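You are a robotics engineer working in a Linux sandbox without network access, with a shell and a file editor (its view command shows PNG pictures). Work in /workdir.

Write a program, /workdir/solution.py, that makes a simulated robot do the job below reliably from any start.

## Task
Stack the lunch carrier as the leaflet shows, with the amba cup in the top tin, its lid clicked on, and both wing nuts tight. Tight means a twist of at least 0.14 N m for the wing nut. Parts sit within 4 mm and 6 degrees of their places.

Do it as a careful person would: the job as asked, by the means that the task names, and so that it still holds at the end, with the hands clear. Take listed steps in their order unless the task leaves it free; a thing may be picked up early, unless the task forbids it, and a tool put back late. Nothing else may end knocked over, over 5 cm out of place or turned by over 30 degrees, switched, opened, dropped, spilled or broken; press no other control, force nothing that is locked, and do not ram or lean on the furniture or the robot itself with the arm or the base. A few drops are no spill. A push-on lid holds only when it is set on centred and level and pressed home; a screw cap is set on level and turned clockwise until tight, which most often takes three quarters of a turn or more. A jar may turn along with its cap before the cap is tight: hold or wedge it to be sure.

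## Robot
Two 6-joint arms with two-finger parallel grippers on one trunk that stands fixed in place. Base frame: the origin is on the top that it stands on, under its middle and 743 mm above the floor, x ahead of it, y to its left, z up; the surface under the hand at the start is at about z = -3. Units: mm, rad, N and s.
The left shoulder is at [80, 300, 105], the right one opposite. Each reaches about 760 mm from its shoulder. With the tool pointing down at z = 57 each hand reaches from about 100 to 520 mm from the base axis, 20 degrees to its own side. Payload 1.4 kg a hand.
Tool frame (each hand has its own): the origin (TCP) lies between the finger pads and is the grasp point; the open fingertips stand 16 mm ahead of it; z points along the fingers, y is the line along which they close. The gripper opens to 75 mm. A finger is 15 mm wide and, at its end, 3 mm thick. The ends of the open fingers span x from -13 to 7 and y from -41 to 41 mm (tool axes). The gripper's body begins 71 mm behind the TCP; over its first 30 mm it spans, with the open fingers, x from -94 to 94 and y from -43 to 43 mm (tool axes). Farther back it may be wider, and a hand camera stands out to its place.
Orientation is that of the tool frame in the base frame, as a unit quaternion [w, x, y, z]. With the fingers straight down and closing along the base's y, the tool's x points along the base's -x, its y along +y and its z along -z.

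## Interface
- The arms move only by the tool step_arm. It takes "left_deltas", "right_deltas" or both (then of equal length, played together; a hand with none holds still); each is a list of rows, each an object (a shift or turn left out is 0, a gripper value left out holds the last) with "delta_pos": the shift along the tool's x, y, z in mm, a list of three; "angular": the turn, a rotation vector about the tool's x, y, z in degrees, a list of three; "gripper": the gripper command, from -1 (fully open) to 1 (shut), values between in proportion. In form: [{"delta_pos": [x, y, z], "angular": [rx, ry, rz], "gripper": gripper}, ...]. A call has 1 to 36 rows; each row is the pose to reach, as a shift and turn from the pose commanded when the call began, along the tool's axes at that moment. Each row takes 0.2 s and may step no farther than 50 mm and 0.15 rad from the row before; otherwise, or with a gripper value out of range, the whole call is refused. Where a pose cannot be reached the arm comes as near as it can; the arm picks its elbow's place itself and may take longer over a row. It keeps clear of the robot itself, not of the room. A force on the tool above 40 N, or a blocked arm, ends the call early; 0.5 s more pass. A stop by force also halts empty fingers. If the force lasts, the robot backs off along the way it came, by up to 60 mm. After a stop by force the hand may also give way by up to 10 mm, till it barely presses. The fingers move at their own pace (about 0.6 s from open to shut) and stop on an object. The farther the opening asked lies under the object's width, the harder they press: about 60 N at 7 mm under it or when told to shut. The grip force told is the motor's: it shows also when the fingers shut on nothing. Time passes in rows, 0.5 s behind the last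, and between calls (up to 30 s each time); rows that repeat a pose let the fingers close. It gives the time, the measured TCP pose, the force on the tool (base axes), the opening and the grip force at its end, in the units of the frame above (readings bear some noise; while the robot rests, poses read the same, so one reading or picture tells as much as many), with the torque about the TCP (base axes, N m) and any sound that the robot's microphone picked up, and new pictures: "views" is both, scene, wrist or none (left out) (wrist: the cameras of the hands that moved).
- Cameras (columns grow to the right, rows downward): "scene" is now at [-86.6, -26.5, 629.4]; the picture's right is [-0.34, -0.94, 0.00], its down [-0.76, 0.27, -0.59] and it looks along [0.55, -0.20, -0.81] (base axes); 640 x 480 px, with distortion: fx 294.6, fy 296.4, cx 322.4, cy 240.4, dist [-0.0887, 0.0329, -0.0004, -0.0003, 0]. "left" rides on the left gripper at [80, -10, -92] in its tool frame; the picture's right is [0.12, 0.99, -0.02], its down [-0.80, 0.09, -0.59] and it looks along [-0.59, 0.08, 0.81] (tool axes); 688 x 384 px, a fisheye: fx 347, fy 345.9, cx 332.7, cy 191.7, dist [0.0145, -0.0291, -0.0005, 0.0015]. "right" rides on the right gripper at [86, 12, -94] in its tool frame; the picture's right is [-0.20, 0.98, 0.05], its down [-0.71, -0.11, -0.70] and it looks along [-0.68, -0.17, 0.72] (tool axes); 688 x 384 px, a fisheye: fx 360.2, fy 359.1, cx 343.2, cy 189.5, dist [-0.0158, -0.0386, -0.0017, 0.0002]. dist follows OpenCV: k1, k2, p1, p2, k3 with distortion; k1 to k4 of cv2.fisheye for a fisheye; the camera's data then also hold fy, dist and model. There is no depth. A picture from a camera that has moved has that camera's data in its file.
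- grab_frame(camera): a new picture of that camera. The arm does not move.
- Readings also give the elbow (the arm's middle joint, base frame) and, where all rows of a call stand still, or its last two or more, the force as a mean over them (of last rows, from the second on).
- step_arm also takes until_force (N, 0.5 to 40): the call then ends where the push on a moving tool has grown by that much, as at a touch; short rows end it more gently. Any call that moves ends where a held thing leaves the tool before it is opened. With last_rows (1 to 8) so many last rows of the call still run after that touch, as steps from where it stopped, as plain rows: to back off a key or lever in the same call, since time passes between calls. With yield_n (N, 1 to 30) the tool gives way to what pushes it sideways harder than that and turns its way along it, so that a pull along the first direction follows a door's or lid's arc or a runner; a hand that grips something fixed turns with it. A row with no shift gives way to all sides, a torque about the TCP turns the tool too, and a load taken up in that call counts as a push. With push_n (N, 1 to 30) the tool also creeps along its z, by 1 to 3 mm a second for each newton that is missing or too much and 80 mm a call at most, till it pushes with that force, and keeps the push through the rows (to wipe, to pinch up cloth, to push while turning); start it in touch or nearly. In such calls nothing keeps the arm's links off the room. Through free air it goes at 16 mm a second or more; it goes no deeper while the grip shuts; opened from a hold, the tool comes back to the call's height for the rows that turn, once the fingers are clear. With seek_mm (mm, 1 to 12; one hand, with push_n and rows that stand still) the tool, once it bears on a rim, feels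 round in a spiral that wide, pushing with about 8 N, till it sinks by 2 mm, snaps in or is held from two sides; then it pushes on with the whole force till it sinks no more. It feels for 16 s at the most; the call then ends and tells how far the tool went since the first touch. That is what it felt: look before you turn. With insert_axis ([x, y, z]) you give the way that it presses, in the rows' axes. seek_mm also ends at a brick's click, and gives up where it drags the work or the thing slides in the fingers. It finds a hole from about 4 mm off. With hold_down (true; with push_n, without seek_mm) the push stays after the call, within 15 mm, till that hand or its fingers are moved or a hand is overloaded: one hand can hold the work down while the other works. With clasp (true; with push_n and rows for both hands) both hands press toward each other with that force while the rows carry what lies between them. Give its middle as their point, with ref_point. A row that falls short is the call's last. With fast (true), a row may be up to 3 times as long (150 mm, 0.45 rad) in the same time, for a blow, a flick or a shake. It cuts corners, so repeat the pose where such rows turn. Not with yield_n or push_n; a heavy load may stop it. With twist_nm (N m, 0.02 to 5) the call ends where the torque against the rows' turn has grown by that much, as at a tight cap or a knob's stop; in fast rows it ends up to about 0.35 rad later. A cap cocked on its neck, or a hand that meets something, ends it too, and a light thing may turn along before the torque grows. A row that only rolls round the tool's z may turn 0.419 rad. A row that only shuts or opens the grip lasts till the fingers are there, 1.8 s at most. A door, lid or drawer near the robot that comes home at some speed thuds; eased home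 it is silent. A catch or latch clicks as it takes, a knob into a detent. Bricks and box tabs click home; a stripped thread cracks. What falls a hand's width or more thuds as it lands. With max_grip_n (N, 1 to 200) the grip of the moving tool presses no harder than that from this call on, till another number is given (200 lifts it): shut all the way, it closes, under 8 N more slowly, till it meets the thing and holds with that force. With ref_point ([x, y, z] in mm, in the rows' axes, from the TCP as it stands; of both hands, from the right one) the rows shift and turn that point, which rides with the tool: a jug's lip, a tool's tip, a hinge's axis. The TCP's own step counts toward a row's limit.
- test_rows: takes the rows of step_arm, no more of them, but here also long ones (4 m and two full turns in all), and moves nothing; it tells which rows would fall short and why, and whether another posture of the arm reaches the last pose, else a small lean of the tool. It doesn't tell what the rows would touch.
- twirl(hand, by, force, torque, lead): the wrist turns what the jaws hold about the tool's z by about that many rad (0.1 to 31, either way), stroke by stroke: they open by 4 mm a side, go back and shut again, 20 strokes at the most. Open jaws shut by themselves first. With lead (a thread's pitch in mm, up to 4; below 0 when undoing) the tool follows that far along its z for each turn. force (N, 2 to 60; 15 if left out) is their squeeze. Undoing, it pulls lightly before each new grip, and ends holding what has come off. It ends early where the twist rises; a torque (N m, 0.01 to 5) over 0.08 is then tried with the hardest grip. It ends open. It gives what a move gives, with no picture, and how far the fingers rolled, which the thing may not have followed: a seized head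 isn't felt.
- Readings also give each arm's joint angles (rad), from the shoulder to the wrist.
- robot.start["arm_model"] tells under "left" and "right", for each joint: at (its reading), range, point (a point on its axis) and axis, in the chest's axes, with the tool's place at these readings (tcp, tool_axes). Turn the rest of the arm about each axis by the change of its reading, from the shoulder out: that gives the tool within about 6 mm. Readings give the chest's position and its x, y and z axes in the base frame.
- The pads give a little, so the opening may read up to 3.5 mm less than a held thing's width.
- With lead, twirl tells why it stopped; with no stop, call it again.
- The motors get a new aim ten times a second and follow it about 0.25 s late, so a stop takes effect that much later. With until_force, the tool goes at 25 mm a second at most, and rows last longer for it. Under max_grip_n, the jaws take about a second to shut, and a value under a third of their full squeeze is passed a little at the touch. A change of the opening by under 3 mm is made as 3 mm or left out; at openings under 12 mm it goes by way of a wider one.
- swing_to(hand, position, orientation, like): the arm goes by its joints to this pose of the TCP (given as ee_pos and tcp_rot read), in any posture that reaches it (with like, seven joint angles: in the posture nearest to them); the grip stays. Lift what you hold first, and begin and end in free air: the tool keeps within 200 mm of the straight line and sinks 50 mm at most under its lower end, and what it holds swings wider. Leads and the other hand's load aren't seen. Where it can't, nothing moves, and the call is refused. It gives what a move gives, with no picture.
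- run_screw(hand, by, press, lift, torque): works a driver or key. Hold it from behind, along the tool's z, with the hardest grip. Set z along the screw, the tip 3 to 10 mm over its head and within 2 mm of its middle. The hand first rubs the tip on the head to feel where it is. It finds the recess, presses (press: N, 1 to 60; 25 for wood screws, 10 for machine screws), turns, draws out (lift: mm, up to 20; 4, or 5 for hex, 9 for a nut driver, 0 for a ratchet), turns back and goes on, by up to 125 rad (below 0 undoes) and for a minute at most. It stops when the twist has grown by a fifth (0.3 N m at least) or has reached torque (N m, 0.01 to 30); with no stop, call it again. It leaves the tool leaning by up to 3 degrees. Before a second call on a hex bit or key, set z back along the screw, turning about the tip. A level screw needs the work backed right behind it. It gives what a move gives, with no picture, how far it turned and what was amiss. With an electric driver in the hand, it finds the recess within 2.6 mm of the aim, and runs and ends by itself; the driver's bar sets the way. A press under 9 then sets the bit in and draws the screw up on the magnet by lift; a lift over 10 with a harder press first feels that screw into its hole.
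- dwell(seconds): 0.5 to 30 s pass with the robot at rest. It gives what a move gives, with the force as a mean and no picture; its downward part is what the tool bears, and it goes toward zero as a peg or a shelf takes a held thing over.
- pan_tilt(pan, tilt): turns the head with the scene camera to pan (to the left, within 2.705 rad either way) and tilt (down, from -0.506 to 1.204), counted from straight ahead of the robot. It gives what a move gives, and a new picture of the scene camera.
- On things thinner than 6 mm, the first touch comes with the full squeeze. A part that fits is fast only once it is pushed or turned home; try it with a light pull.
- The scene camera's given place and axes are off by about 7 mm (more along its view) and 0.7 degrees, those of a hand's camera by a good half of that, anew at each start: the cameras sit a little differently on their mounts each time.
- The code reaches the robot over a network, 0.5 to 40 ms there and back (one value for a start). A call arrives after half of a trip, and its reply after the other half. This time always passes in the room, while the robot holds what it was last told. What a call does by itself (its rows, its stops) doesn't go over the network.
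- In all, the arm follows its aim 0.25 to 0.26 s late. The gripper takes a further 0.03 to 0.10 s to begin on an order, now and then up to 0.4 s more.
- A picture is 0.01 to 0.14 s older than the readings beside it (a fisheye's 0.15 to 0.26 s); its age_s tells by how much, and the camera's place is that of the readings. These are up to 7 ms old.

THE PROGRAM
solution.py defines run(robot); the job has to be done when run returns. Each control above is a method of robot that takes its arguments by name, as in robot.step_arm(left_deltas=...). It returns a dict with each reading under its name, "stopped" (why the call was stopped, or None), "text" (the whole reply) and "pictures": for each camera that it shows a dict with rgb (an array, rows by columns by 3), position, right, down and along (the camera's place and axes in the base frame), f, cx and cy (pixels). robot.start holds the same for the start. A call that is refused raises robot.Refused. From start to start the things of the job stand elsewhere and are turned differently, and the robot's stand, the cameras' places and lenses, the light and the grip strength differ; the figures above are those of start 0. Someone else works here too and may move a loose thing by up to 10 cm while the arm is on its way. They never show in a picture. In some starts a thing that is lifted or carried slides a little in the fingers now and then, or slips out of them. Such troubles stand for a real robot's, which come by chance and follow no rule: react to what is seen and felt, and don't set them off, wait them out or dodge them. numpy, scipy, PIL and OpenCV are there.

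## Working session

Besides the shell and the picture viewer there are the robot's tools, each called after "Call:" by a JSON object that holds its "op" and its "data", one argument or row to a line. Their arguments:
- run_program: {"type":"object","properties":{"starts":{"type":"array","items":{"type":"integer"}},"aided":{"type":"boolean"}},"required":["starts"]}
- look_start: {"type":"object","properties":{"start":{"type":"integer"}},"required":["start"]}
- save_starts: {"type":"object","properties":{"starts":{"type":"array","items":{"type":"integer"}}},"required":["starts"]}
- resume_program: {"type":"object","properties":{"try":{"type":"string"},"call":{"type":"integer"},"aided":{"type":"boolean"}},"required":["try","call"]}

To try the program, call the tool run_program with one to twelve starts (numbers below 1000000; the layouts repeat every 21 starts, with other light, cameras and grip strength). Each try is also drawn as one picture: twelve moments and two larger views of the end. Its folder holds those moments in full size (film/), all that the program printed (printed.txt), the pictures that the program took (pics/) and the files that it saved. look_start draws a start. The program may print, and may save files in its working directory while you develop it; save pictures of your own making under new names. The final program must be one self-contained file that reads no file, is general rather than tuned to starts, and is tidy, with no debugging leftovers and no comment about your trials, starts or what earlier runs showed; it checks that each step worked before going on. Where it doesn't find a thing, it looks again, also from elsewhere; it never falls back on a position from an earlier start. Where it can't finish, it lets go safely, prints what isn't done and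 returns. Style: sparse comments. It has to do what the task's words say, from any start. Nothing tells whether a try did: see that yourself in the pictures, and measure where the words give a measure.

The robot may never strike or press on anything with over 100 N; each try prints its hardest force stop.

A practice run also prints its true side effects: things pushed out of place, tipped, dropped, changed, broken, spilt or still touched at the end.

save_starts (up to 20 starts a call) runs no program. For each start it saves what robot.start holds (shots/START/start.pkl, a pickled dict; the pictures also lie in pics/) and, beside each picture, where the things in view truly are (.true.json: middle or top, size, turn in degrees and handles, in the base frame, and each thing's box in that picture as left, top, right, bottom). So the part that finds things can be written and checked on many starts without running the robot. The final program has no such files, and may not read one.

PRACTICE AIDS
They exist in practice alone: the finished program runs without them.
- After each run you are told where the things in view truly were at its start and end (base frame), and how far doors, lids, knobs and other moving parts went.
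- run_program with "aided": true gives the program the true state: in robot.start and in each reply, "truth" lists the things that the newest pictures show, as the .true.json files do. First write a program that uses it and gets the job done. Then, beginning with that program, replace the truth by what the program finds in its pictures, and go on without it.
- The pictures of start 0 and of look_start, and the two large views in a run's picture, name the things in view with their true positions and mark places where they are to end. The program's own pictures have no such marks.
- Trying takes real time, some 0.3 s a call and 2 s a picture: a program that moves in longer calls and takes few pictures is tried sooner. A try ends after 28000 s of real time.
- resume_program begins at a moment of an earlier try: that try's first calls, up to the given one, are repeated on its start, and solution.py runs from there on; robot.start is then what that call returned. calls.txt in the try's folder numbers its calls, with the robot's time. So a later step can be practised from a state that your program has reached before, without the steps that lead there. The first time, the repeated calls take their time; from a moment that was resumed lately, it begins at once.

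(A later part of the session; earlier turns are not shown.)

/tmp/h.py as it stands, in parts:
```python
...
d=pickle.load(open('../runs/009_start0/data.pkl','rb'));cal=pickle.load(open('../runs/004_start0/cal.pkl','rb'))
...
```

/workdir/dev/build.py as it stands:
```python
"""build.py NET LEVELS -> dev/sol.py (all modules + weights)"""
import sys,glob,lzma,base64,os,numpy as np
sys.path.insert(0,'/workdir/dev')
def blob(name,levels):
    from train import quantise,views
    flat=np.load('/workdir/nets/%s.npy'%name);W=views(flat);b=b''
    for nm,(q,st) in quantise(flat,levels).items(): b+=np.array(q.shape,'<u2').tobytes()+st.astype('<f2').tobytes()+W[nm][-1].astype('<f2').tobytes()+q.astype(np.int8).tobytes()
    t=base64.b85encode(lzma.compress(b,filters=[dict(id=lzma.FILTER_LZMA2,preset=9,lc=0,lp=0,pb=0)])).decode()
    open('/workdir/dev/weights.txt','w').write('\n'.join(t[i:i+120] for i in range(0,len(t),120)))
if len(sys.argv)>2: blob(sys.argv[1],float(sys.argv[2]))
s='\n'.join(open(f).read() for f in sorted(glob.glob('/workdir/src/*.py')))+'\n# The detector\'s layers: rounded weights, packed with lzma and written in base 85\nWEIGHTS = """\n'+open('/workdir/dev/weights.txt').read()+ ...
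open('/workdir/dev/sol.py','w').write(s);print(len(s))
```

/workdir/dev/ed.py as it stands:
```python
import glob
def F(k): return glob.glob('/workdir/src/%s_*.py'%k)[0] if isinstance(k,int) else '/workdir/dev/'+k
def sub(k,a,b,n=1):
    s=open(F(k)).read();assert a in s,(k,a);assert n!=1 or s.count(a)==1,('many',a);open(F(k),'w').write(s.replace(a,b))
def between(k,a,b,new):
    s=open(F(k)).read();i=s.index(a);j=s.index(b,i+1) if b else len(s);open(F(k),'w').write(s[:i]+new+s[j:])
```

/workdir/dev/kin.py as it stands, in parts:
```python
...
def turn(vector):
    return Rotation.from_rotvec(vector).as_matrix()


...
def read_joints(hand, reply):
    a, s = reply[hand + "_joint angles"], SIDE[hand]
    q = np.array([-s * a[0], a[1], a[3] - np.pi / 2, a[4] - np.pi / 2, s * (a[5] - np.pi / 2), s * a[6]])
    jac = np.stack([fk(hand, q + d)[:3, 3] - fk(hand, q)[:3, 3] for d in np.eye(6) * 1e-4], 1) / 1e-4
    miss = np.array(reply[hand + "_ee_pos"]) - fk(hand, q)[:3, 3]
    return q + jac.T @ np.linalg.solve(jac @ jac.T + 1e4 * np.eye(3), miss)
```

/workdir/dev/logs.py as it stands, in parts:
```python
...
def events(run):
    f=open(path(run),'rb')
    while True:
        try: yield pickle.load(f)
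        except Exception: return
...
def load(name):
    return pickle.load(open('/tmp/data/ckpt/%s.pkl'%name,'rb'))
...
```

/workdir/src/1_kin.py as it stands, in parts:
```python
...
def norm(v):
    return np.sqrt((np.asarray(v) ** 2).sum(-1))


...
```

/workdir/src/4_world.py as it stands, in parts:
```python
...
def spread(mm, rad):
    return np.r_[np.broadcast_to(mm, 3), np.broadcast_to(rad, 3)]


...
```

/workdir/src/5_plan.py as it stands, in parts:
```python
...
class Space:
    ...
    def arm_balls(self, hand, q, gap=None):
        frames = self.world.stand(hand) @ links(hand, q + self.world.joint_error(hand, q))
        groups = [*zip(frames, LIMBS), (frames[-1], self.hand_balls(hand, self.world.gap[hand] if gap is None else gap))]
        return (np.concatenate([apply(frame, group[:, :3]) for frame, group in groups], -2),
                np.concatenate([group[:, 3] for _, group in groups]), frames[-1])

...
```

View /workdir/m1.png

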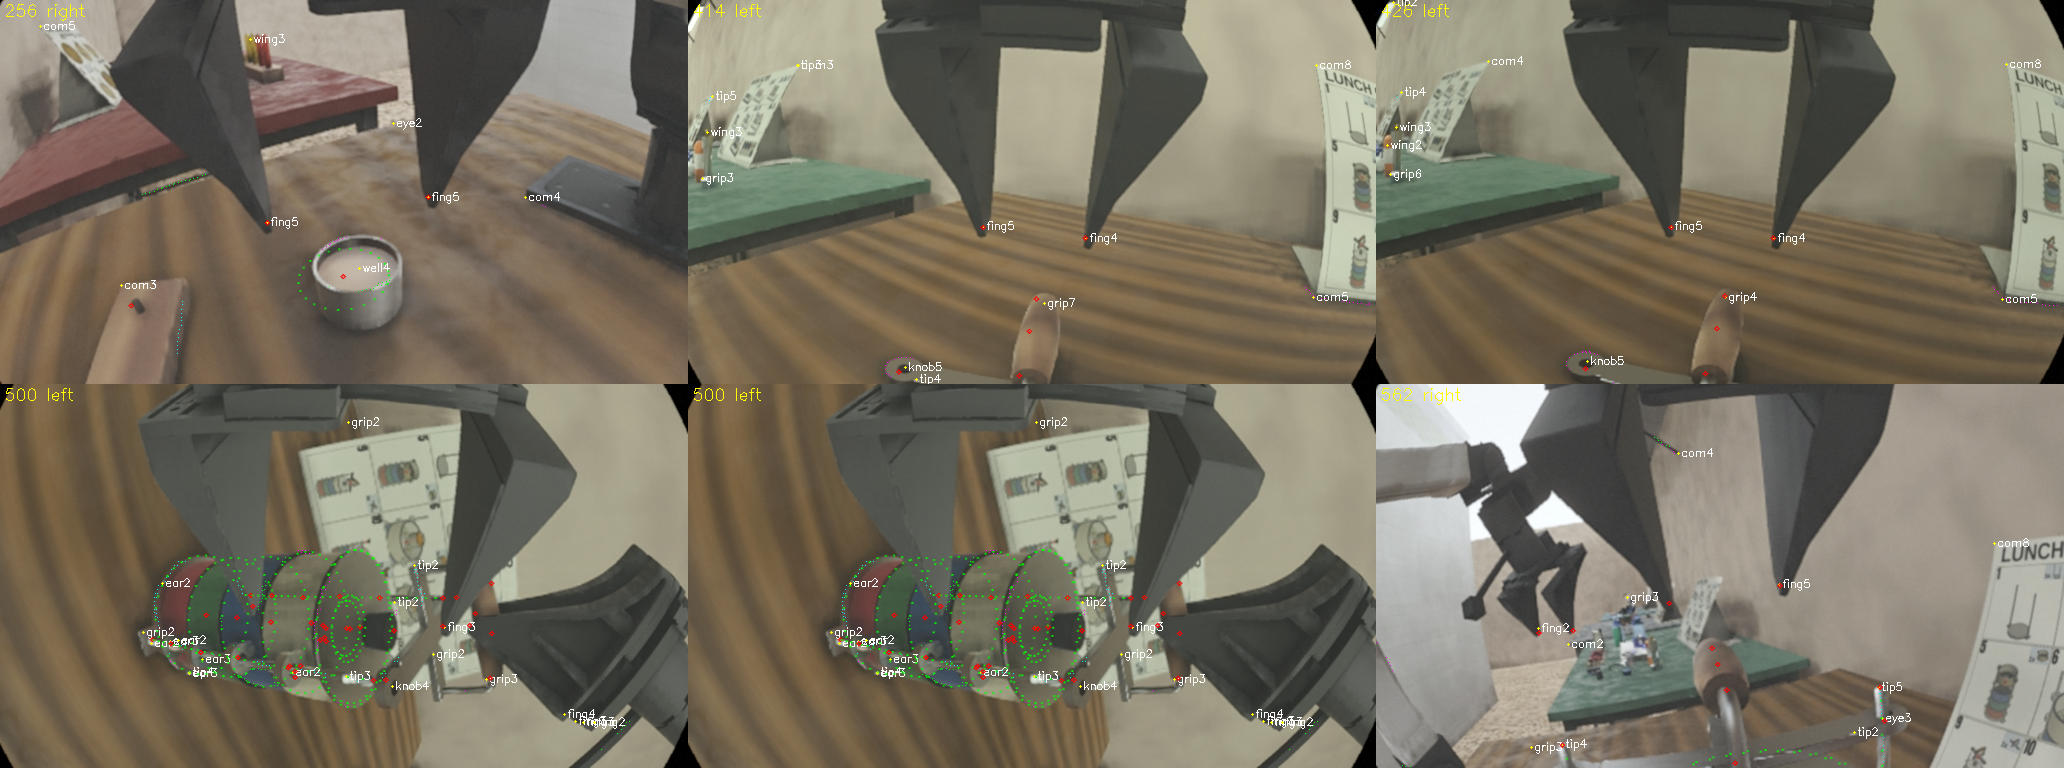

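```bash
cd /workdir/dev; cat e4.py; python3 - <<'E'
from ed import *
sub(1,'''    return Rotation.from_rotvec(vector).as_matrix()''','''    return Rotation.from_rotvec(vector.reshape(-1, 3)).as_matrix().reshape(*vector.shape, 3)''')
E
python3 build.py; python3 - <<'E'
from logs import *
P=pickle.load(open('/tmp/data/probe.pkl','rb'));print(len(P),P[0])
class R: start=pickle.load(open('/workdir/shots/2/start.pkl','rb'))
job=Job(R);sp=job.space;w=job.world
print(w.x[w.slot['left','base']]*spread(1,1e3),np.sqrt(np.diag(w.cov))[w.slot['left','base']]*spread(1,1e3))
for e in events('25.2'):
    if e[0]=='call' and 'would meet' in e[3]['text']:
        q=read_joints('left',e[3]);p,r,T=sp.arm_balls('left',q,45);d=norm(p[:,None]-TRUNK[:,:3])-TRUNK[:,3]-r[:,None];d[:3]=99;i,j=np.unravel_index(d.argmin(),d.shape);print(T[:3,3].round(),T[:3,2],i,len(p),p[i].round(),r[i].round(),TRUNK[j].round(),d.min().round())
E
```

```text
from h import *
import re
@guarded
def run(robot):
    S.oracle=1;job=begin(robot,'017.4_15');w=job.world;rig=job.rig;rng=np.random.default_rng(1);out=[];h='left'
    for home in (pose((200,-60,260),aim(-1.2,.7)),pose((360,330,290),aim(0,.7))):
        rig.travel(h,home);c=rig.command[h];k=0
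        while k<220:
            T=pose(rng.uniform((-60,-330,5),(220,120,300)) if home[1,3]<0 else rng.uniform((0,80,5),(300,520,300)),aim(rng.uniform(-3.1,3.1),rng.uniform(-.3,1.2)))
            P=ik(h,straight(c,T,10,.05))
            if joint_room(P).min()<.03: continue
            k+=1;s=step_between(pose(),inv(c)@T);r=robot.test_rows(left_deltas=[dict(delta_pos=s[:3].tolist(),angular=np.degrees(s[3:]).tolist())])
            out.append((c,T,r['text']))
    pickle.dump((out,w.q,w.mount),open('/tmp/data/probe.pkl','wb'))
390344
3 [(array([[ -0.3 ,   0.93,   0.23, 190.59],
       [  0.7 ,   0.37,  -0.61, -68.15],
       [ -0.65,  -0.02,  -0.76, 259.34],
       [  0.  ,   0.  ,   0.  ,   1.  ]]), array([[ 0.92, -0.35, -0.16, 83.31],
       [-0.35, -0.94,  0.06, 97.71],
       [-0.17,  0.  , -0.99, 47.53],
       [ 0.  ,  0.  ,  0.  ,  1.  ]]), 'every row is in reach'), (array([[ -0.3 ,   0.93,   0.23, 190.59],
       [  0.7 ,   0.37,  -0.61, -68.15],
       [ -0.65,  -0.02,  -0.76, 259.34],
       [  0.  ,   0.  ,   0.  ,   1.  ]]), array([[ -0.92,  -0.3 ,  -0.24,  58.53],
       [ -0.29,   0.95,  -0.08,  42.47],
       [  0.26,   0.  ,  -0.97, 125.71],
       [  0.  ,   0.  ,   0.  ,   1.  ]]), 'every row is in reach'), (array([[ -0.3 ,   0.93,   0.23, 190.59],
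       [  0.7 ,   0.37,  -0.61, -68.15],
       [ -0.65,  -0.02,  -0.76, 259.34],
       [  0.  ,   0.  ,   0.  ,   1.  ]]), array([[  0.21,   0.86,  -0.46, 142.94],
       [  0.35,  -0.51,  -0.79, -86.45],
       [ -0.91,   0.  ,  -0.4 ,  86.68],
       [  0.  ,   0.  ,   0.  ,   1.  ]]), 'every row is in reach'), (array([[ -0.3 ,   0.93,   0.23, 190.59],
       [  0.7 ,   0.37,  -0.61, -68.15],
       [ -0.65,  -0.02,  -0.76, 259.34],
       [  0.  ,   0.  ,   0.  ,   1.  ]]), array([[ -0.05,   1.  ,   0.07, 119.57],
       [  0.57,   0.08,  -0.82,  53.68],
       [ -0.82,   0.  ,  -0.57, 179.92],
       [  0.  ,   0.  ,   0.  ,   1.  ]]), 'every row is in reach'), (array([[ -0.3 ,   0.93,   0.23, 190.59],
       [  0.7 ,   0.37,  -0.61, -68.15],
       [ -0.65,  -0.02,  -0.76, 259.34],
       [  0.  ,   0.  ,   0.  ,   1.  ]]), array([[   0.34,    0.82,   -0.46,   82.66],
       [   0.49,   -0.57,   -0.66, -100.1 ],
       [  -0.8 ,    0.  ,   -0.6 ,  227.14],
       [   0.  ,    0.  ,    0.  ,    1.  ]]), 'every row is in reach'), (array([[ -0.3 ,   0.93,   0.23, 190.59],
       [  0.7 ,   0.37,  -0.61, -68.15],
       [ -0.65,  -0.02,  -0.76, 259.34],
       [  0.  ,   0.  ,   0.  ,   1.  ]]), array([[   0.13,    0.98,   -0.17,  124.9 ],
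       [   0.57,   -0.22,   -0.79, -219.5 ],
       [  -0.81,    0.  ,   -0.58,  231.71],
       [   0.  ,    0.  ,    0.  ,    1.  ]]), 'every row is in reach'), (array([[ -0.3 ,   0.93,   0.23, 190.59],
       [  0.7 ,   0.37,  -0.61, -68.15],
       [ -0.65,  -0.02,  -0.76, 259.34],
       [  0.  ,   0.  ,   0.  ,   1.  ]]), array([[ -0.7 ,   0.7 ,   0.12, -42.44],
       [  0.69,   0.72,  -0.12,  41.47],
       [ -0.17,   0.  ,  -0.98,  53.53],
       [  0.  ,   0.  ,   0.  ,   1.  ]]), "left hand would fall short: row 1 (row 1: the arm would meet the robot's body; short by 129.0 mm and 0.262 rad; no clear posture reaches the last pose from here)"), (array([[ -0.3 ,   0.93,   0.23, 190.59],
       [  0.7 ,   0.37,  -0.61, -68.15],
       [ -0.65,  -0.02,  -0.76, 259.34],
       [  0.  ,   0.  ,   0.  ,   1.  ]]), array([[  1.  ,  -0.07,  -0.06,  35.7 ],
       [ -0.07,  -1.  ,   0.  , -85.35],
       [ -0.06,   0.  ,  -1.  ,  62.91],
       [  0.  ,   0.  ,   0.  ,   1.  ]]), "left hand would fall short: row 1 (row 1: the arm would meet the robot's body; short by 7.0 mm and 0.052 rad; no clear posture reaches the last pose from here; it does with the tool turned by [0.175, -0.192, -0.017] rad about the base axes)"), (array([[ -0.3 ,   0.93,   0.23, 190.59],
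       [  0.7 ,   0.37,  -0.61, -68.15],
       [ -0.65,  -0.02,  -0.76, 259.34],
       [  0.  ,   0.  ,   0.  ,   1.  ]]), array([[ -0.62,   0.74,   0.24, 104.23],
       [  0.69,   0.67,  -0.27,  47.86],
       [ -0.36,   0.  ,  -0.93, 219.31],
       [  0.  ,   0.  ,   0.  ,   1.  ]]), 'every row is in reach'), (array([[ -0.3 ,   0.93,   0.23, 190.59],
       [  0.7 ,   0.37,  -0.61, -68.15],
       [ -0.65,  -0.02,  -0.76, 259.34],
       [  0.  ,   0.  ,   0.  ,   1.  ]]), array([[   0.58,    0.76,   -0.29,  -38.42],
       [   0.68,   -0.65,   -0.34, -110.2 ],
       [  -0.44,    0.  ,   -0.9 ,   67.79],
       [   0.  ,    0.  ,    0.  ,    1.  ]]), 'every row is in reach'), (array([[ -0.3 ,   0.93,   0.23, 190.59],
       [  0.7 ,   0.37,  -0.61, -68.15],
       [ -0.65,  -0.02,  -0.76, 259.34],
       [  0.  ,   0.  ,   0.  ,   1.  ]]), array([[   0.05,    1.  ,   -0.07,  145.41],
       [   0.57,   -0.09,   -0.82, -245.48],
       [  -0.82,    0.  ,   -0.57,  120.79],
       [   0.  ,    0.  ,    0.  ,    1.  ]]), 'every row is in reach'), (array([[ -0.3 ,   0.93,   0.23, 190.59],
       [  0.7 ,   0.37,  -0.61, -68.15],
       [ -0.65,  -0.02,  -0.76, 259.34],
       [  0.  ,   0.  ,   0.  ,   1.  ]]), array([[   0.11,    0.96,   -0.26,   26.51],
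       [   0.36,   -0.28,   -0.89, -152.  ],
       [  -0.93,    0.  ,   -0.38,  282.58],
       [   0.  ,    0.  ,    0.  ,    1.  ]]), 'every row is in reach'), (array([[ -0.3 ,   0.93,   0.23, 190.59],
       [  0.7 ,   0.37,  -0.61, -68.15],
       [ -0.65,  -0.02,  -0.76, 259.34],
       [  0.  ,   0.  ,   0.  ,   1.  ]]), array([[ -0.99,  -0.06,  -0.08, -15.6 ],
       [ -0.06,   1.  ,  -0.01,  98.41],
       [  0.08,   0.  ,  -1.  ,  50.53],
       [  0.  ,   0.  ,   0.  ,   1.  ]]), "left hand would fall short: row 1 (row 1: the arm would meet the robot's body; short by 91.0 mm and 0.401 rad; another posture of the arm reaches the last pose)"), (array([[ -0.3 ,   0.93,   0.23, 190.59],
       [  0.7 ,   0.37,  -0.61, -68.15],
       [ -0.65,  -0.02,  -0.76, 259.34],
       [  0.  ,   0.  ,   0.  ,   1.  ]]), array([[ -0.02,   1.  ,   0.01,  47.96],
       [  0.96,   0.02,  -0.29, -77.78],
       [ -0.29,   0.  ,  -0.96, 187.99],
       [  0.  ,   0.  ,   0.  ,   1.  ]]), 'every row is in reach'), (array([[ -0.3 ,   0.93,   0.23, 190.59],
       [  0.7 ,   0.37,  -0.61, -68.15],
       [ -0.65,  -0.02,  -0.76, 259.34],
       [  0.  ,   0.  ,   0.  ,   1.  ]]), array([[  0.88,   0.45,   0.16, -43.64],
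       [  0.44,  -0.89,   0.08, -42.  ],
       [  0.18,   0.  ,  -0.98,  18.73],
       [  0.  ,   0.  ,   0.  ,   1.  ]]), "left hand would fall short: row 1 (row 1: the arm would meet the robot's body; short by 139.0 mm and 0.698 rad; no clear posture reaches the last pose from here)"), (array([[ -0.3 ,   0.93,   0.23, 190.59],
       [  0.7 ,   0.37,  -0.61, -68.15],
       [ -0.65,  -0.02,  -0.76, 259.34],
       [  0.  ,   0.  ,   0.  ,   1.  ]]), array([[  0.02,   1.  ,  -0.01, -10.21],
       [  0.9 ,  -0.02,  -0.43, -47.87],
       [ -0.43,   0.  ,  -0.9 ,  63.04],
       [  0.  ,   0.  ,   0.  ,   1.  ]]), "left hand would fall short: row 1 (row 1: the arm would meet the robot's body; short by 66.0 mm and 0.122 rad; no clear posture reaches the last pose from here)"), (array([[ -0.3 ,   0.93,   0.23, 190.59],
       [  0.7 ,   0.37,  -0.61, -68.15],
       [ -0.65,  -0.02,  -0.76, 259.34],
       [  0.  ,   0.  ,   0.  ,   1.  ]]), array([[   0.13,    0.98,   -0.16,   86.22],
       [   0.63,   -0.21,   -0.75, -114.43],
       [  -0.76,    0.  ,   -0.65,  164.64],
       [   0.  ,    0.  ,    0.  ,    1.  ]]), 'every row is in reach'), (array([[ -0.3 ,   0.93,   0.23, 190.59],
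       [  0.7 ,   0.37,  -0.61, -68.15],
       [ -0.65,  -0.02,  -0.76, 259.34],
       [  0.  ,   0.  ,   0.  ,   1.  ]]), array([[ -0.35,   0.94,  -0.01,  17.8 ],
       [  0.94,   0.35,   0.04,  80.71],
       [  0.04,   0.  ,  -1.  , 156.97],
       [  0.  ,   0.  ,   0.  ,   1.  ]]), 'every row is in reach'), (array([[ -0.3 ,   0.93,   0.23, 190.59],
       [  0.7 ,   0.37,  -0.61, -68.15],
       [ -0.65,  -0.02,  -0.76, 259.34],
       [  0.  ,   0.  ,   0.  ,   1.  ]]), array([[ -0.53,   0.79,   0.3 ,  46.72],
       [  0.69,   0.61,  -0.39, -25.94],
       [ -0.49,   0.  ,  -0.87,  65.15],
       [  0.  ,   0.  ,   0.  ,   1.  ]]), "left hand would fall short: row 1 (row 1: the arm would meet the robot's body; short by 9.0 mm and 0.017 rad; no clear posture reaches the last pose from here; it does with the tool turned by [0.052, 0.244, -0.087] rad about the base axes)"), (array([[ -0.3 ,   0.93,   0.23, 190.59],
       [  0.7 ,   0.37,  -0.61, -68.15],
       [ -0.65,  -0.02,  -0.76, 259.34],
       [  0.  ,   0.  ,   0.  ,   1.  ]]), array([[  0.95,  -0.12,  -0.3 ,  73.45],
       [ -0.11,  -0.99,   0.04, -42.24],
       [ -0.3 ,   0.  ,  -0.95, 118.28],
       [  0.  ,   0.  ,   0.  ,   1.  ]]), 'every row is in reach'), (array([[ -0.3 ,   0.93,   0.23, 190.59],
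       [  0.7 ,   0.37,  -0.61, -68.15],
       [ -0.65,  -0.02,  -0.76, 259.34],
       [  0.  ,   0.  ,   0.  ,   1.  ]]), array([[ -0.16,   0.99,   0.02,  23.95],
       [  0.98,   0.16,  -0.13,  36.25],
       [ -0.13,   0.  ,  -0.99, 142.67],
       [  0.  ,   0.  ,   0.  ,   1.  ]]), "left hand would fall short: row 1 (row 1: the arm would meet the robot's body; short by 24.0 mm and 0.07 rad; no clear posture reaches the last pose from here; it does with the tool turned by [-0.087, 0.506, -0.07] rad about the base axes)"), (array([[ -0.3 ,   0.93,   0.23, 190.59],
       [  0.7 ,   0.37,  -0.61, -68.15],
       [ -0.65,  -0.02,  -0.76, 259.34],
       [  0.  ,   0.  ,   0.  ,   1.  ]]), array([[ -0.14,   0.98,   0.14, 205.2 ],
       [  0.71,   0.2 ,  -0.68, 102.78],
       [ -0.69,   0.  ,  -0.72, 195.64],
       [  0.  ,   0.  ,   0.  ,   1.  ]]), 'every row is in reach'), (array([[ -0.3 ,   0.93,   0.23, 190.59],
       [  0.7 ,   0.37,  -0.61, -68.15],
       [ -0.65,  -0.02,  -0.76, 259.34],
       [  0.  ,   0.  ,   0.  ,   1.  ]]), array([[ 0.74,  0.63, -0.22, 97.5 ],
       [ 0.61, -0.77, -0.18, 61.44],
       [-0.29,  0.  , -0.96, 63.22],
       [ 0.  ,  0.  ,  0.  ,  1.  ]]), 'every row is in reach'), (array([[ -0.3 ,   0.93,   0.23, 190.59],
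       [  0.7 ,   0.37,  -0.61, -68.15],
       [ -0.65,  -0.02,  -0.76, 259.34],
       [  0.  ,   0.  ,   0.  ,   1.  ]]), array([[  0.47,   0.76,  -0.46, -21.59],
       [  0.54,  -0.65,  -0.53, -79.81],
       [ -0.7 ,   0.  ,  -0.72, 174.22],
       [  0.  ,   0.  ,   0.  ,   1.  ]]), "left hand would fall short: row 1 (row 1: the arm would meet the robot's body; short by 29.0 mm and 0.14 rad; no clear posture reaches the last pose from here; it does with the tool turned by [0.122, 0.14, -0.175] rad about the base axes)"), (array([[ -0.3 ,   0.93,   0.23, 190.59],
       [  0.7 ,   0.37,  -0.61, -68.15],
       [ -0.65,  -0.02,  -0.76, 259.34],
       [  0.  ,   0.  ,   0.  ,   1.  ]]), array([[ -0.67,   0.69,   0.27, 193.63],
       [  0.64,   0.72,  -0.26,  76.75],
       [ -0.38,   0.  ,  -0.93,  33.8 ],
       [  0.  ,   0.  ,   0.  ,   1.  ]]), 'every row is in reach'), (array([[ -0.3 ,   0.93,   0.23, 190.59],
       [  0.7 ,   0.37,  -0.61, -68.15],
       [ -0.65,  -0.02,  -0.76, 259.34],
       [  0.  ,   0.  ,   0.  ,   1.  ]]), array([[   0.98,    0.16,   -0.13,  189.67],
       [   0.16,   -0.99,   -0.02, -141.34],
       [  -0.13,    0.  ,   -0.99,   83.15],
       [   0.  ,    0.  ,    0.  ,    1.  ]]), 'every row is in reach'), (array([[ -0.3 ,   0.93,   0.23, 190.59],
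       [  0.7 ,   0.37,  -0.61, -68.15],
       [ -0.65,  -0.02,  -0.76, 259.34],
       [  0.  ,   0.  ,   0.  ,   1.  ]]), array([[  -0.32,    0.9 ,    0.3 ,   43.72],
       [   0.66,    0.44,   -0.61, -182.93],
       [  -0.67,    0.  ,   -0.74,  216.52],
       [   0.  ,    0.  ,    0.  ,    1.  ]]), 'left hand would fall short: row 1 (row 1: the arm would meet the other arm; short by 58.0 mm and 0.017 rad; no clear posture reaches the last pose from here; it does with the tool turned by [-0.209, -0.401, 0.244] rad about the base axes)'), (array([[ -0.3 ,   0.93,   0.23, 190.59],
       [  0.7 ,   0.37,  -0.61, -68.15],
       [ -0.65,  -0.02,  -0.76, 259.34],
       [  0.  ,   0.  ,   0.  ,   1.  ]]), array([[ -0.77,   0.54,   0.35,  90.81],
       [  0.49,   0.84,  -0.22,  69.48],
       [ -0.41,   0.  ,  -0.91, 221.34],
       [  0.  ,   0.  ,   0.  ,   1.  ]]), 'every row is in reach'), (array([[ -0.3 ,   0.93,   0.23, 190.59],
       [  0.7 ,   0.37,  -0.61, -68.15],
       [ -0.65,  -0.02,  -0.76, 259.34],
       [  0.  ,   0.  ,   0.  ,   1.  ]]), array([[-0.78,  0.45,  0.43, 71.99],
       [ 0.4 ,  0.89, -0.22, 62.27],
       [-0.48,  0.  , -0.88, 45.72],
       [ 0.  ,  0.  ,  0.  ,  1.  ]]), "left hand would fall short: row 1 (row 1: the arm would meet the robot's body; short by 19.0 mm and 0.052 rad; no clear posture reaches the last pose from here; it does with the tool turned by [-0.209, 0.105, -0.122] rad about the base axes)"), (array([[ -0.3 ,   0.93,   0.23, 190.59],
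       [  0.7 ,   0.37,  -0.61, -68.15],
       [ -0.65,  -0.02,  -0.76, 259.34],
       [  0.  ,   0.  ,   0.  ,   1.  ]]), array([[ -0.64,   0.51,   0.57,  62.14],
       [  0.38,   0.86,  -0.34, -60.89],
       [ -0.67,   0.  ,  -0.75, 152.16],
       [  0.  ,   0.  ,   0.  ,   1.  ]]), "left hand would fall short: row 1 (row 1: the arm would meet the robot's body; short by 56.0 mm and 0.227 rad; no clear posture reaches the last pose from here; it does with the tool turned by [0.209, 0.087, 0.122] rad about the base axes)"), (array([[ -0.3 ,   0.93,   0.23, 190.59],
       [  0.7 ,   0.37,  -0.61, -68.15],
       [ -0.65,  -0.02,  -0.76, 259.34],
       [  0.  ,   0.  ,   0.  ,   1.  ]]), array([[   0.24,    0.92,   -0.32,  216.27],
       [   0.55,   -0.4 ,   -0.74, -154.31],
       [  -0.8 ,    0.  ,   -0.6 ,  151.68],
       [   0.  ,    0.  ,    0.  ,    1.  ]]), 'every row is in reach'), (array([[ -0.3 ,   0.93,   0.23, 190.59],
       [  0.7 ,   0.37,  -0.61, -68.15],
       [ -0.65,  -0.02,  -0.76, 259.34],
       [  0.  ,   0.  ,   0.  ,   1.  ]]), array([[ -0.58,   0.8 ,   0.16,  34.33],
       [  0.77,   0.6 ,  -0.22, -19.79],
       [ -0.27,   0.  ,  -0.96,  69.41],
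       [  0.  ,   0.  ,   0.  ,   1.  ]]), "left hand would fall short: row 1 (row 1: the arm would meet the robot's body; short by 9.0 mm and 0.017 rad; another posture of the arm reaches the last pose)"), (array([[ -0.3 ,   0.93,   0.23, 190.59],
       [  0.7 ,   0.37,  -0.61, -68.15],
       [ -0.65,  -0.02,  -0.76, 259.34],
       [  0.  ,   0.  ,   0.  ,   1.  ]]), array([[   0.69,    0.63,   -0.36,  105.15],
       [   0.55,   -0.78,   -0.29, -103.96],
       [  -0.47,    0.  ,   -0.88,   16.1 ],
       [   0.  ,    0.  ,    0.  ,    1.  ]]), 'every row is in reach'), (array([[ -0.3 ,   0.93,   0.23, 190.59],
< truncated lines 215-2431 >
...   1.  ,   0.03, 285.11],
       [  0.37,   0.03,  -0.93, 166.06],
       [ -0.93,   0.  ,  -0.37,  94.09],
       [  0.  ,   0.  ,   0.  ,   1.  ]]), 'every row is in reach'), (array([[ -0.77,   0.  ,   0.63, 356.1 ],
       [ -0.02,   1.  ,  -0.03, 319.5 ],
       [ -0.63,  -0.03,  -0.77, 286.64],
       [  0.  ,   0.  ,   0.  ,   1.  ]]), array([[ -0.54,   0.84,   0.02, 243.41],
       [  0.84,   0.54,  -0.02, 258.66],
       [ -0.03,   0.  ,  -1.  ,  71.32],
       [  0.  ,   0.  ,   0.  ,   1.  ]]), 'every row is in reach'), (array([[ -0.77,   0.  ,   0.63, 356.1 ],
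       [ -0.02,   1.  ,  -0.03, 319.5 ],
       [ -0.63,  -0.03,  -0.77, 286.64],
       [  0.  ,   0.  ,   0.  ,   1.  ]]), array([[ -0.4 ,  -0.9 ,   0.16,  31.16],
       [ -0.83,   0.43,   0.34, 518.18],
       [ -0.38,   0.  ,  -0.92,  97.  ],
       [  0.  ,   0.  ,   0.  ,   1.  ]]), 'every row is in reach'), (array([[ -0.77,   0.  ,   0.63, 356.1 ],
       [ -0.02,   1.  ,  -0.03, 319.5 ],
       [ -0.63,  -0.03,  -0.77, 286.64],
       [  0.  ,   0.  ,   0.  ,   1.  ]]), array([[ -0.6 ,   0.78,   0.16, 153.38],
       [  0.76,   0.62,  -0.2 , 217.68],
       [ -0.26,   0.  ,  -0.97, 130.73],
       [  0.  ,   0.  ,   0.  ,   1.  ]]), 'every row is in reach'), (array([[ -0.77,   0.  ,   0.63, 356.1 ],
       [ -0.02,   1.  ,  -0.03, 319.5 ],
       [ -0.63,  -0.03,  -0.77, 286.64],
       [  0.  ,   0.  ,   0.  ,   1.  ]]), array([[ -0.9 ,  -0.08,   0.43, 109.4 ],
       [ -0.07,   1.  ,   0.04, 468.59],
       [ -0.43,   0.  ,  -0.9 ,  20.44],
       [  0.  ,   0.  ,   0.  ,   1.  ]]), 'every row is in reach'), (array([[ -0.77,   0.  ,   0.63, 356.1 ],
       [ -0.02,   1.  ,  -0.03, 319.5 ],
       [ -0.63,  -0.03,  -0.77, 286.64],
       [  0.  ,   0.  ,   0.  ,   1.  ]]), array([[ -0.67,  -0.62,   0.41, 291.35],
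       [ -0.53,   0.79,   0.32, 191.71],
       [ -0.52,   0.  ,  -0.86, 165.62],
       [  0.  ,   0.  ,   0.  ,   1.  ]]), 'every row is in reach'), (array([[ -0.77,   0.  ,   0.63, 356.1 ],
       [ -0.02,   1.  ,  -0.03, 319.5 ],
       [ -0.63,  -0.03,  -0.77, 286.64],
       [  0.  ,   0.  ,   0.  ,   1.  ]]), array([[ -0.76,   0.13,   0.63, 259.51],
       [  0.1 ,   0.99,  -0.09, 405.37],
       [ -0.64,   0.  ,  -0.77,  15.7 ],
       [  0.  ,   0.  ,   0.  ,   1.  ]]), 'every row is in reach'), (array([[ -0.77,   0.  ,   0.63, 356.1 ],
       [ -0.02,   1.  ,  -0.03, 319.5 ],
       [ -0.63,  -0.03,  -0.77, 286.64],
       [  0.  ,   0.  ,   0.  ,   1.  ]]), array([[ -0.54,   0.84,  -0.08, 142.53],
       [  0.83,   0.54,   0.12, 257.37],
       [  0.15,   0.  ,  -0.99,  68.13],
       [  0.  ,   0.  ,   0.  ,   1.  ]]), "left hand would fall short: row 1 (row 1: the arm would meet the robot's body; short by 22.0 mm and 0.087 rad; no clear posture reaches the last pose from here; it does with the tool turned by [-0.14, 0.209, 0.035] rad about the base axes)"), (array([[ -0.77,   0.  ,   0.63, 356.1 ],
       [ -0.02,   1.  ,  -0.03, 319.5 ],
       [ -0.63,  -0.03,  -0.77, 286.64],
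       [  0.  ,   0.  ,   0.  ,   1.  ]]), array([[  0.01,  -1.  ,   0.  , 221.57],
       [ -0.99,  -0.01,  -0.13, 418.76],
       [  0.13,   0.  ,  -0.99, 118.38],
       [  0.  ,   0.  ,   0.  ,   1.  ]]), 'every row is in reach'), (array([[ -0.77,   0.  ,   0.63, 356.1 ],
       [ -0.02,   1.  ,  -0.03, 319.5 ],
       [ -0.63,  -0.03,  -0.77, 286.64],
       [  0.  ,   0.  ,   0.  ,   1.  ]]), array([[  0.71,   0.68,   0.19, 186.58],
       [  0.66,  -0.73,   0.17, 173.  ],
       [  0.26,   0.  ,  -0.97, 126.38],
       [  0.  ,   0.  ,   0.  ,   1.  ]]), 'every row is in reach'), (array([[ -0.77,   0.  ,   0.63, 356.1 ],
       [ -0.02,   1.  ,  -0.03, 319.5 ],
       [ -0.63,  -0.03,  -0.77, 286.64],
       [  0.  ,   0.  ,   0.  ,   1.  ]]), array([[ -0.01,   1.  ,   0.03, 188.75],
       [  0.42,   0.03,  -0.91, 134.62],
       [ -0.91,   0.  ,  -0.42, 114.3 ],
       [  0.  ,   0.  ,   0.  ,   1.  ]]), 'every row is in reach'), (array([[ -0.77,   0.  ,   0.63, 356.1 ],
       [ -0.02,   1.  ,  -0.03, 319.5 ],
       [ -0.63,  -0.03,  -0.77, 286.64],
       [  0.  ,   0.  ,   0.  ,   1.  ]]), array([[  0.19,   0.98,  -0.02, 246.32],
       [  0.98,  -0.19,  -0.1 , 245.97],
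       [ -0.1 ,   0.  ,  -0.99,  17.86],
       [  0.  ,   0.  ,   0.  ,   1.  ]]), 'every row is in reach'), (array([[ -0.77,   0.  ,   0.63, 356.1 ],
       [ -0.02,   1.  ,  -0.03, 319.5 ],
       [ -0.63,  -0.03,  -0.77, 286.64],
       [  0.  ,   0.  ,   0.  ,   1.  ]]), array([[  0.67,   0.66,  -0.33,  20.32],
       [  0.6 ,  -0.75,  -0.29, 103.7 ],
       [ -0.44,   0.  ,  -0.9 ,  22.69],
       [  0.  ,   0.  ,   0.  ,   1.  ]]), "left hand would fall short: row 1 (row 1: the arm would meet the robot's body; short by 143.0 mm and 0.733 rad; another posture of the arm reaches the last pose)"), (array([[ -0.77,   0.  ,   0.63, 356.1 ],
       [ -0.02,   1.  ,  -0.03, 319.5 ],
       [ -0.63,  -0.03,  -0.77, 286.64],
       [  0.  ,   0.  ,   0.  ,   1.  ]]), array([[  0.9 ,  -0.26,  -0.36, 171.47],
       [ -0.24,  -0.97,   0.1 , 503.28],
       [ -0.37,   0.  ,  -0.93, 113.29],
       [  0.  ,   0.  ,   0.  ,   1.  ]]), 'every row is in reach'), (array([[ -0.77,   0.  ,   0.63, 356.1 ],
       [ -0.02,   1.  ,  -0.03, 319.5 ],
       [ -0.63,  -0.03,  -0.77, 286.64],
       [  0.  ,   0.  ,   0.  ,   1.  ]]), array([[ -0.98,  -0.1 ,   0.17, 274.28],
       [ -0.1 ,   0.99,   0.02, 257.11],
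       [ -0.17,   0.  ,  -0.98, 152.82],
       [  0.  ,   0.  ,   0.  ,   1.  ]]), 'every row is in reach'), (array([[ -0.77,   0.  ,   0.63, 356.1 ],
       [ -0.02,   1.  ,  -0.03, 319.5 ],
       [ -0.63,  -0.03,  -0.77, 286.64],
       [  0.  ,   0.  ,   0.  ,   1.  ]]), array([[ -0.63,   0.29,   0.72, 264.12],
       [  0.19,   0.96,  -0.22, 404.57],
       [ -0.75,   0.  ,  -0.66, 205.32],
       [  0.  ,   0.  ,   0.  ,   1.  ]]), 'every row is in reach'), (array([[ -0.77,   0.  ,   0.63, 356.1 ],
       [ -0.02,   1.  ,  -0.03, 319.5 ],
       [ -0.63,  -0.03,  -0.77, 286.64],
       [  0.  ,   0.  ,   0.  ,   1.  ]]), array([[ -0.51,   0.41,   0.76, 295.53],
       [  0.23,   0.91,  -0.34, 352.53],
       [ -0.83,   0.  ,  -0.56,  29.01],
       [  0.  ,   0.  ,   0.  ,   1.  ]]), 'every row is in reach'), (array([[ -0.77,   0.  ,   0.63, 356.1 ],
       [ -0.02,   1.  ,  -0.03, 319.5 ],
       [ -0.63,  -0.03,  -0.77, 286.64],
       [  0.  ,   0.  ,   0.  ,   1.  ]]), array([[ -0.34,  -0.91,   0.23, 262.  ],
       [ -0.76,   0.41,   0.5 , 490.66],
       [ -0.55,   0.  ,  -0.83,  44.53],
       [  0.  ,   0.  ,   0.  ,   1.  ]]), 'every row is in reach'), (array([[ -0.77,   0.  ,   0.63, 356.1 ],
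       [ -0.02,   1.  ,  -0.03, 319.5 ],
       [ -0.63,  -0.03,  -0.77, 286.64],
       [  0.  ,   0.  ,   0.  ,   1.  ]]), array([[  0.01,   1.  ,  -0.  , 299.42],
       [  0.95,  -0.01,  -0.3 , 233.12],
       [ -0.3 ,   0.  ,  -0.95, 147.64],
       [  0.  ,   0.  ,   0.  ,   1.  ]]), 'every row is in reach'), (array([[ -0.77,   0.  ,   0.63, 356.1 ],
       [ -0.02,   1.  ,  -0.03, 319.5 ],
       [ -0.63,  -0.03,  -0.77, 286.64],
       [  0.  ,   0.  ,   0.  ,   1.  ]]), array([[  0.61,   0.57,  -0.55,  94.95],
       [  0.42,  -0.82,  -0.38, 119.08],
       [ -0.67,   0.  ,  -0.74,  87.95],
       [  0.  ,   0.  ,   0.  ,   1.  ]]), 'every row is in reach'), (array([[ -0.77,   0.  ,   0.63, 356.1 ],
       [ -0.02,   1.  ,  -0.03, 319.5 ],
       [ -0.63,  -0.03,  -0.77, 286.64],
       [  0.  ,   0.  ,   0.  ,   1.  ]]), array([[ -0.62,  -0.73,   0.29, 136.27],
       [ -0.66,   0.69,   0.3 , 483.52],
       [ -0.42,   0.  ,  -0.91,  16.76],
       [  0.  ,   0.  ,   0.  ,   1.  ]]), "left hand would fall short: row 1 (row 1: the arm would meet the robot's body; short by 97.0 mm and 0.209 rad; another posture of the arm reaches the last pose)"), (array([[ -0.77,   0.  ,   0.63, 356.1 ],
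       [ -0.02,   1.  ,  -0.03, 319.5 ],
       [ -0.63,  -0.03,  -0.77, 286.64],
       [  0.  ,   0.  ,   0.  ,   1.  ]]), array([[  0.48,  -0.88,   0.  , 250.94],
       [ -0.88,  -0.48,  -0.  , 446.88],
       [  0.01,   0.  ,  -1.  , 152.37],
       [  0.  ,   0.  ,   0.  ,   1.  ]]), 'every row is in reach'), (array([[ -0.77,   0.  ,   0.63, 356.1 ],
       [ -0.02,   1.  ,  -0.03, 319.5 ],
       [ -0.63,  -0.03,  -0.77, 286.64],
       [  0.  ,   0.  ,   0.  ,   1.  ]]), array([[ -0.44,  -0.77,   0.46, 290.06],
       [ -0.54,   0.63,   0.56, 465.06],
       [ -0.72,   0.  ,  -0.69, 298.94],
       [  0.  ,   0.  ,   0.  ,   1.  ]]), 'every row is in reach'), (array([[ -0.77,   0.  ,   0.63, 356.1 ],
       [ -0.02,   1.  ,  -0.03, 319.5 ],
       [ -0.63,  -0.03,  -0.77, 286.64],
       [  0.  ,   0.  ,   0.  ,   1.  ]]), array([[ -0.93,   0.04,   0.37, 230.57],
       [  0.04,   1.  ,  -0.01, 304.58],
       [ -0.37,   0.  ,  -0.93, 192.49],
       [  0.  ,   0.  ,   0.  ,   1.  ]]), 'every row is in reach'), (array([[ -0.77,   0.  ,   0.63, 356.1 ],
       [ -0.02,   1.  ,  -0.03, 319.5 ],
       [ -0.63,  -0.03,  -0.77, 286.64],
       [  0.  ,   0.  ,   0.  ,   1.  ]]), array([[ -0.26,  -0.97,  -0.02, 118.35],
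       [ -0.96,   0.26,  -0.07, 514.06],
       [  0.07,   0.  ,  -1.  , 119.9 ],
       [  0.  ,   0.  ,   0.  ,   1.  ]]), 'every row is in reach'), (array([[ -0.77,   0.  ,   0.63, 356.1 ],
       [ -0.02,   1.  ,  -0.03, 319.5 ],
       [ -0.63,  -0.03,  -0.77, 286.64],
       [  0.  ,   0.  ,   0.  ,   1.  ]]), array([[ -0.89,  -0.05,   0.45, 285.7 ],
       [ -0.04,   1.  ,   0.02,  96.65],
       [ -0.45,   0.  ,  -0.89, 184.58],
       [  0.  ,   0.  ,   0.  ,   1.  ]]), 'every row is in reach'), (array([[ -0.77,   0.  ,   0.63, 356.1 ],
       [ -0.02,   1.  ,  -0.03, 319.5 ],
       [ -0.63,  -0.03,  -0.77, 286.64],
       [  0.  ,   0.  ,   0.  ,   1.  ]]), array([[  0.75,   0.66,  -0.11,  62.43],
       [  0.65,  -0.75,  -0.1 , 123.05],
       [ -0.15,   0.  ,  -0.99, 101.09],
       [  0.  ,   0.  ,   0.  ,   1.  ]]), 'every row is in reach'), (array([[ -0.77,   0.  ,   0.63, 356.1 ],
       [ -0.02,   1.  ,  -0.03, 319.5 ],
       [ -0.63,  -0.03,  -0.77, 286.64],
       [  0.  ,   0.  ,   0.  ,   1.  ]]), array([[  0.85,   0.4 ,  -0.35, 142.58],
       [  0.37,  -0.91,  -0.15, 100.29],
       [ -0.38,   0.  ,  -0.92,  56.01],
       [  0.  ,   0.  ,   0.  ,   1.  ]]), 'every row is in reach'), (array([[ -0.77,   0.  ,   0.63, 356.1 ],
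       [ -0.02,   1.  ,  -0.03, 319.5 ],
       [ -0.63,  -0.03,  -0.77, 286.64],
       [  0.  ,   0.  ,   0.  ,   1.  ]]), array([[ -0.45,  -0.35,   0.82, 109.61],
       [ -0.17,   0.94,   0.31, 515.2 ],
       [ -0.88,   0.  ,  -0.48,   5.75],
       [  0.  ,   0.  ,   0.  ,   1.  ]]), "left hand would fall short: row 1 (row 1: the arm would meet the robot's body; short by 109.0 mm and 0.14 rad; another posture of the arm reaches the last pose)"), (array([[ -0.77,   0.  ,   0.63, 356.1 ],
       [ -0.02,   1.  ,  -0.03, 319.5 ],
       [ -0.63,  -0.03,  -0.77, 286.64],
       [  0.  ,   0.  ,   0.  ,   1.  ]]), array([[  0.48,   0.86,  -0.2 ,  84.96],
       [  0.79,  -0.52,  -0.33, 116.29],
       [ -0.39,   0.  ,  -0.92, 113.65],
       [  0.  ,   0.  ,   0.  ,   1.  ]]), 'every row is in reach'), (array([[ -0.77,   0.  ,   0.63, 356.1 ],
       [ -0.02,   1.  ,  -0.03, 319.5 ],
       [ -0.63,  -0.03,  -0.77, 286.64],
       [  0.  ,   0.  ,   0.  ,   1.  ]]), array([[ -0.64,  -0.76,  -0.13, 289.96],
       [ -0.74,   0.65,  -0.15, 293.24],
       [  0.2 ,   0.  ,  -0.98,  32.79],
       [  0.  ,   0.  ,   0.  ,   1.  ]]), 'every row is in reach'), (array([[ -0.77,   0.  ,   0.63, 356.1 ],
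       [ -0.02,   1.  ,  -0.03, 319.5 ],
       [ -0.63,  -0.03,  -0.77, 286.64],
       [  0.  ,   0.  ,   0.  ,   1.  ]]), array([[  0.35,   0.93,   0.01,  42.77],
       [  0.93,  -0.36,   0.04, 181.66],
       [  0.04,   0.  ,  -1.  ,  28.17],
       [  0.  ,   0.  ,   0.  ,   1.  ]]), "left hand would fall short: row 1 (row 1: the arm would meet the robot's body; short by 130.0 mm and 0.611 rad; no clear posture reaches the last pose from here; it does with the tool turned by [0.471, 0.209, 0.017] rad about the base axes)"), (array([[ -0.77,   0.  ,   0.63, 356.1 ],
       [ -0.02,   1.  ,  -0.03, 319.5 ],
       [ -0.63,  -0.03,  -0.77, 286.64],
       [  0.  ,   0.  ,   0.  ,   1.  ]]), array([[ -0.73,  -0.69,   0.04, 137.43],
       [ -0.68,   0.73,   0.03,  80.05],
       [ -0.05,   0.  ,  -1.  , 122.92],
       [  0.  ,   0.  ,   0.  ,   1.  ]]), 'every row is in reach'), (array([[ -0.77,   0.  ,   0.63, 356.1 ],
       [ -0.02,   1.  ,  -0.03, 319.5 ],
       [ -0.63,  -0.03,  -0.77, 286.64],
       [  0.  ,   0.  ,   0.  ,   1.  ]]), array([[  0.64,  -0.75,  -0.14, 174.26],
       [ -0.74,  -0.66,   0.15, 355.27],
       [ -0.21,   0.  ,  -0.98,  63.35],
       [  0.  ,   0.  ,   0.  ,   1.  ]]), 'every row is in reach'), (array([[ -0.77,   0.  ,   0.63, 356.1 ],
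       [ -0.02,   1.  ,  -0.03, 319.5 ],
       [ -0.63,  -0.03,  -0.77, 286.64],
       [  0.  ,   0.  ,   0.  ,   1.  ]]), array([[ -0.5 ,  -0.86,   0.07, 167.33],
       [ -0.85,   0.51,   0.12, 310.1 ],
       [ -0.14,   0.  ,  -0.99, 104.65],
       [  0.  ,   0.  ,   0.  ,   1.  ]]), 'every row is in reach'), (array([[ -0.77,   0.  ,   0.63, 356.1 ],
       [ -0.02,   1.  ,  -0.03, 319.5 ],
       [ -0.63,  -0.03,  -0.77, 286.64],
       [  0.  ,   0.  ,   0.  ,   1.  ]]), array([[  0.93,  -0.36,  -0.08, 234.77],
       [ -0.36,  -0.93,   0.03, 501.09],
       [ -0.09,   0.  ,  -1.  ,  34.37],
       [  0.  ,   0.  ,   0.  ,   1.  ]]), 'every row is in reach'), (array([[ -0.77,   0.  ,   0.63, 356.1 ],
       [ -0.02,   1.  ,  -0.03, 319.5 ],
       [ -0.63,  -0.03,  -0.77, 286.64],
       [  0.  ,   0.  ,   0.  ,   1.  ]]), array([[  0.68,  -0.73,   0.09, 145.55],
       [ -0.72,  -0.68,  -0.1 , 410.95],
       [  0.14,   0.  ,  -0.99,  99.44],
       [  0.  ,   0.  ,   0.  ,   1.  ]]), 'every row is in reach'), (array([[ -0.77,   0.  ,   0.63, 356.1 ],
       [ -0.02,   1.  ,  -0.03, 319.5 ],
       [ -0.63,  -0.03,  -0.77, 286.64],
       [  0.  ,   0.  ,   0.  ,   1.  ]]), array([[  0.42,   0.9 ,   0.12, 224.82],
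       [  0.86,  -0.44,   0.25, 176.27],
       [  0.28,   0.  ,  -0.96,  30.51],
       [  0.  ,   0.  ,   0.  ,   1.  ]]), 'every row is in reach')]
[ 0.74 -0.    0.96 -0.   -8.56  0.  ] [ 9.78  6.54  5.9   8.25 17.85  1.99]
[ 60. -52.  42.] [-0.16 -0.11 -0.98] 98 99 [-11. -70. 160.] 26.0 [  0.   0. 150.  50.] -4.0
[ 71. -44.  39.] [-0.53 -0.2  -0.83] 98 99 [ 48. -41. 176.] 26.0 [  0.   0. 150.  50.] -7.0
[ 70. -44.  34.] [-0.59 -0.24 -0.77] 98 99 [ 60. -41. 172.] 26.0 [  0.   0. 150.  50.] 1.0
[ 72. -38.  36.] [-0.54 -0.22 -0.81] 98 99 [ 54. -37. 173.] 26.0 [  0.   0. 150.  50.] -6.0
[ 76. -43.  44.] [-0.55 -0.21 -0.81] 98 99 [ 62. -53. 181.] 26.0 [  0.   0. 150.  50.] 12.0
[ 70. -39.  30.] [-0.58 -0.22 -0.79] 98 99 [ 57. -34. 168.] 26.0 [  0.   0. 150.  50.] -7.0
```

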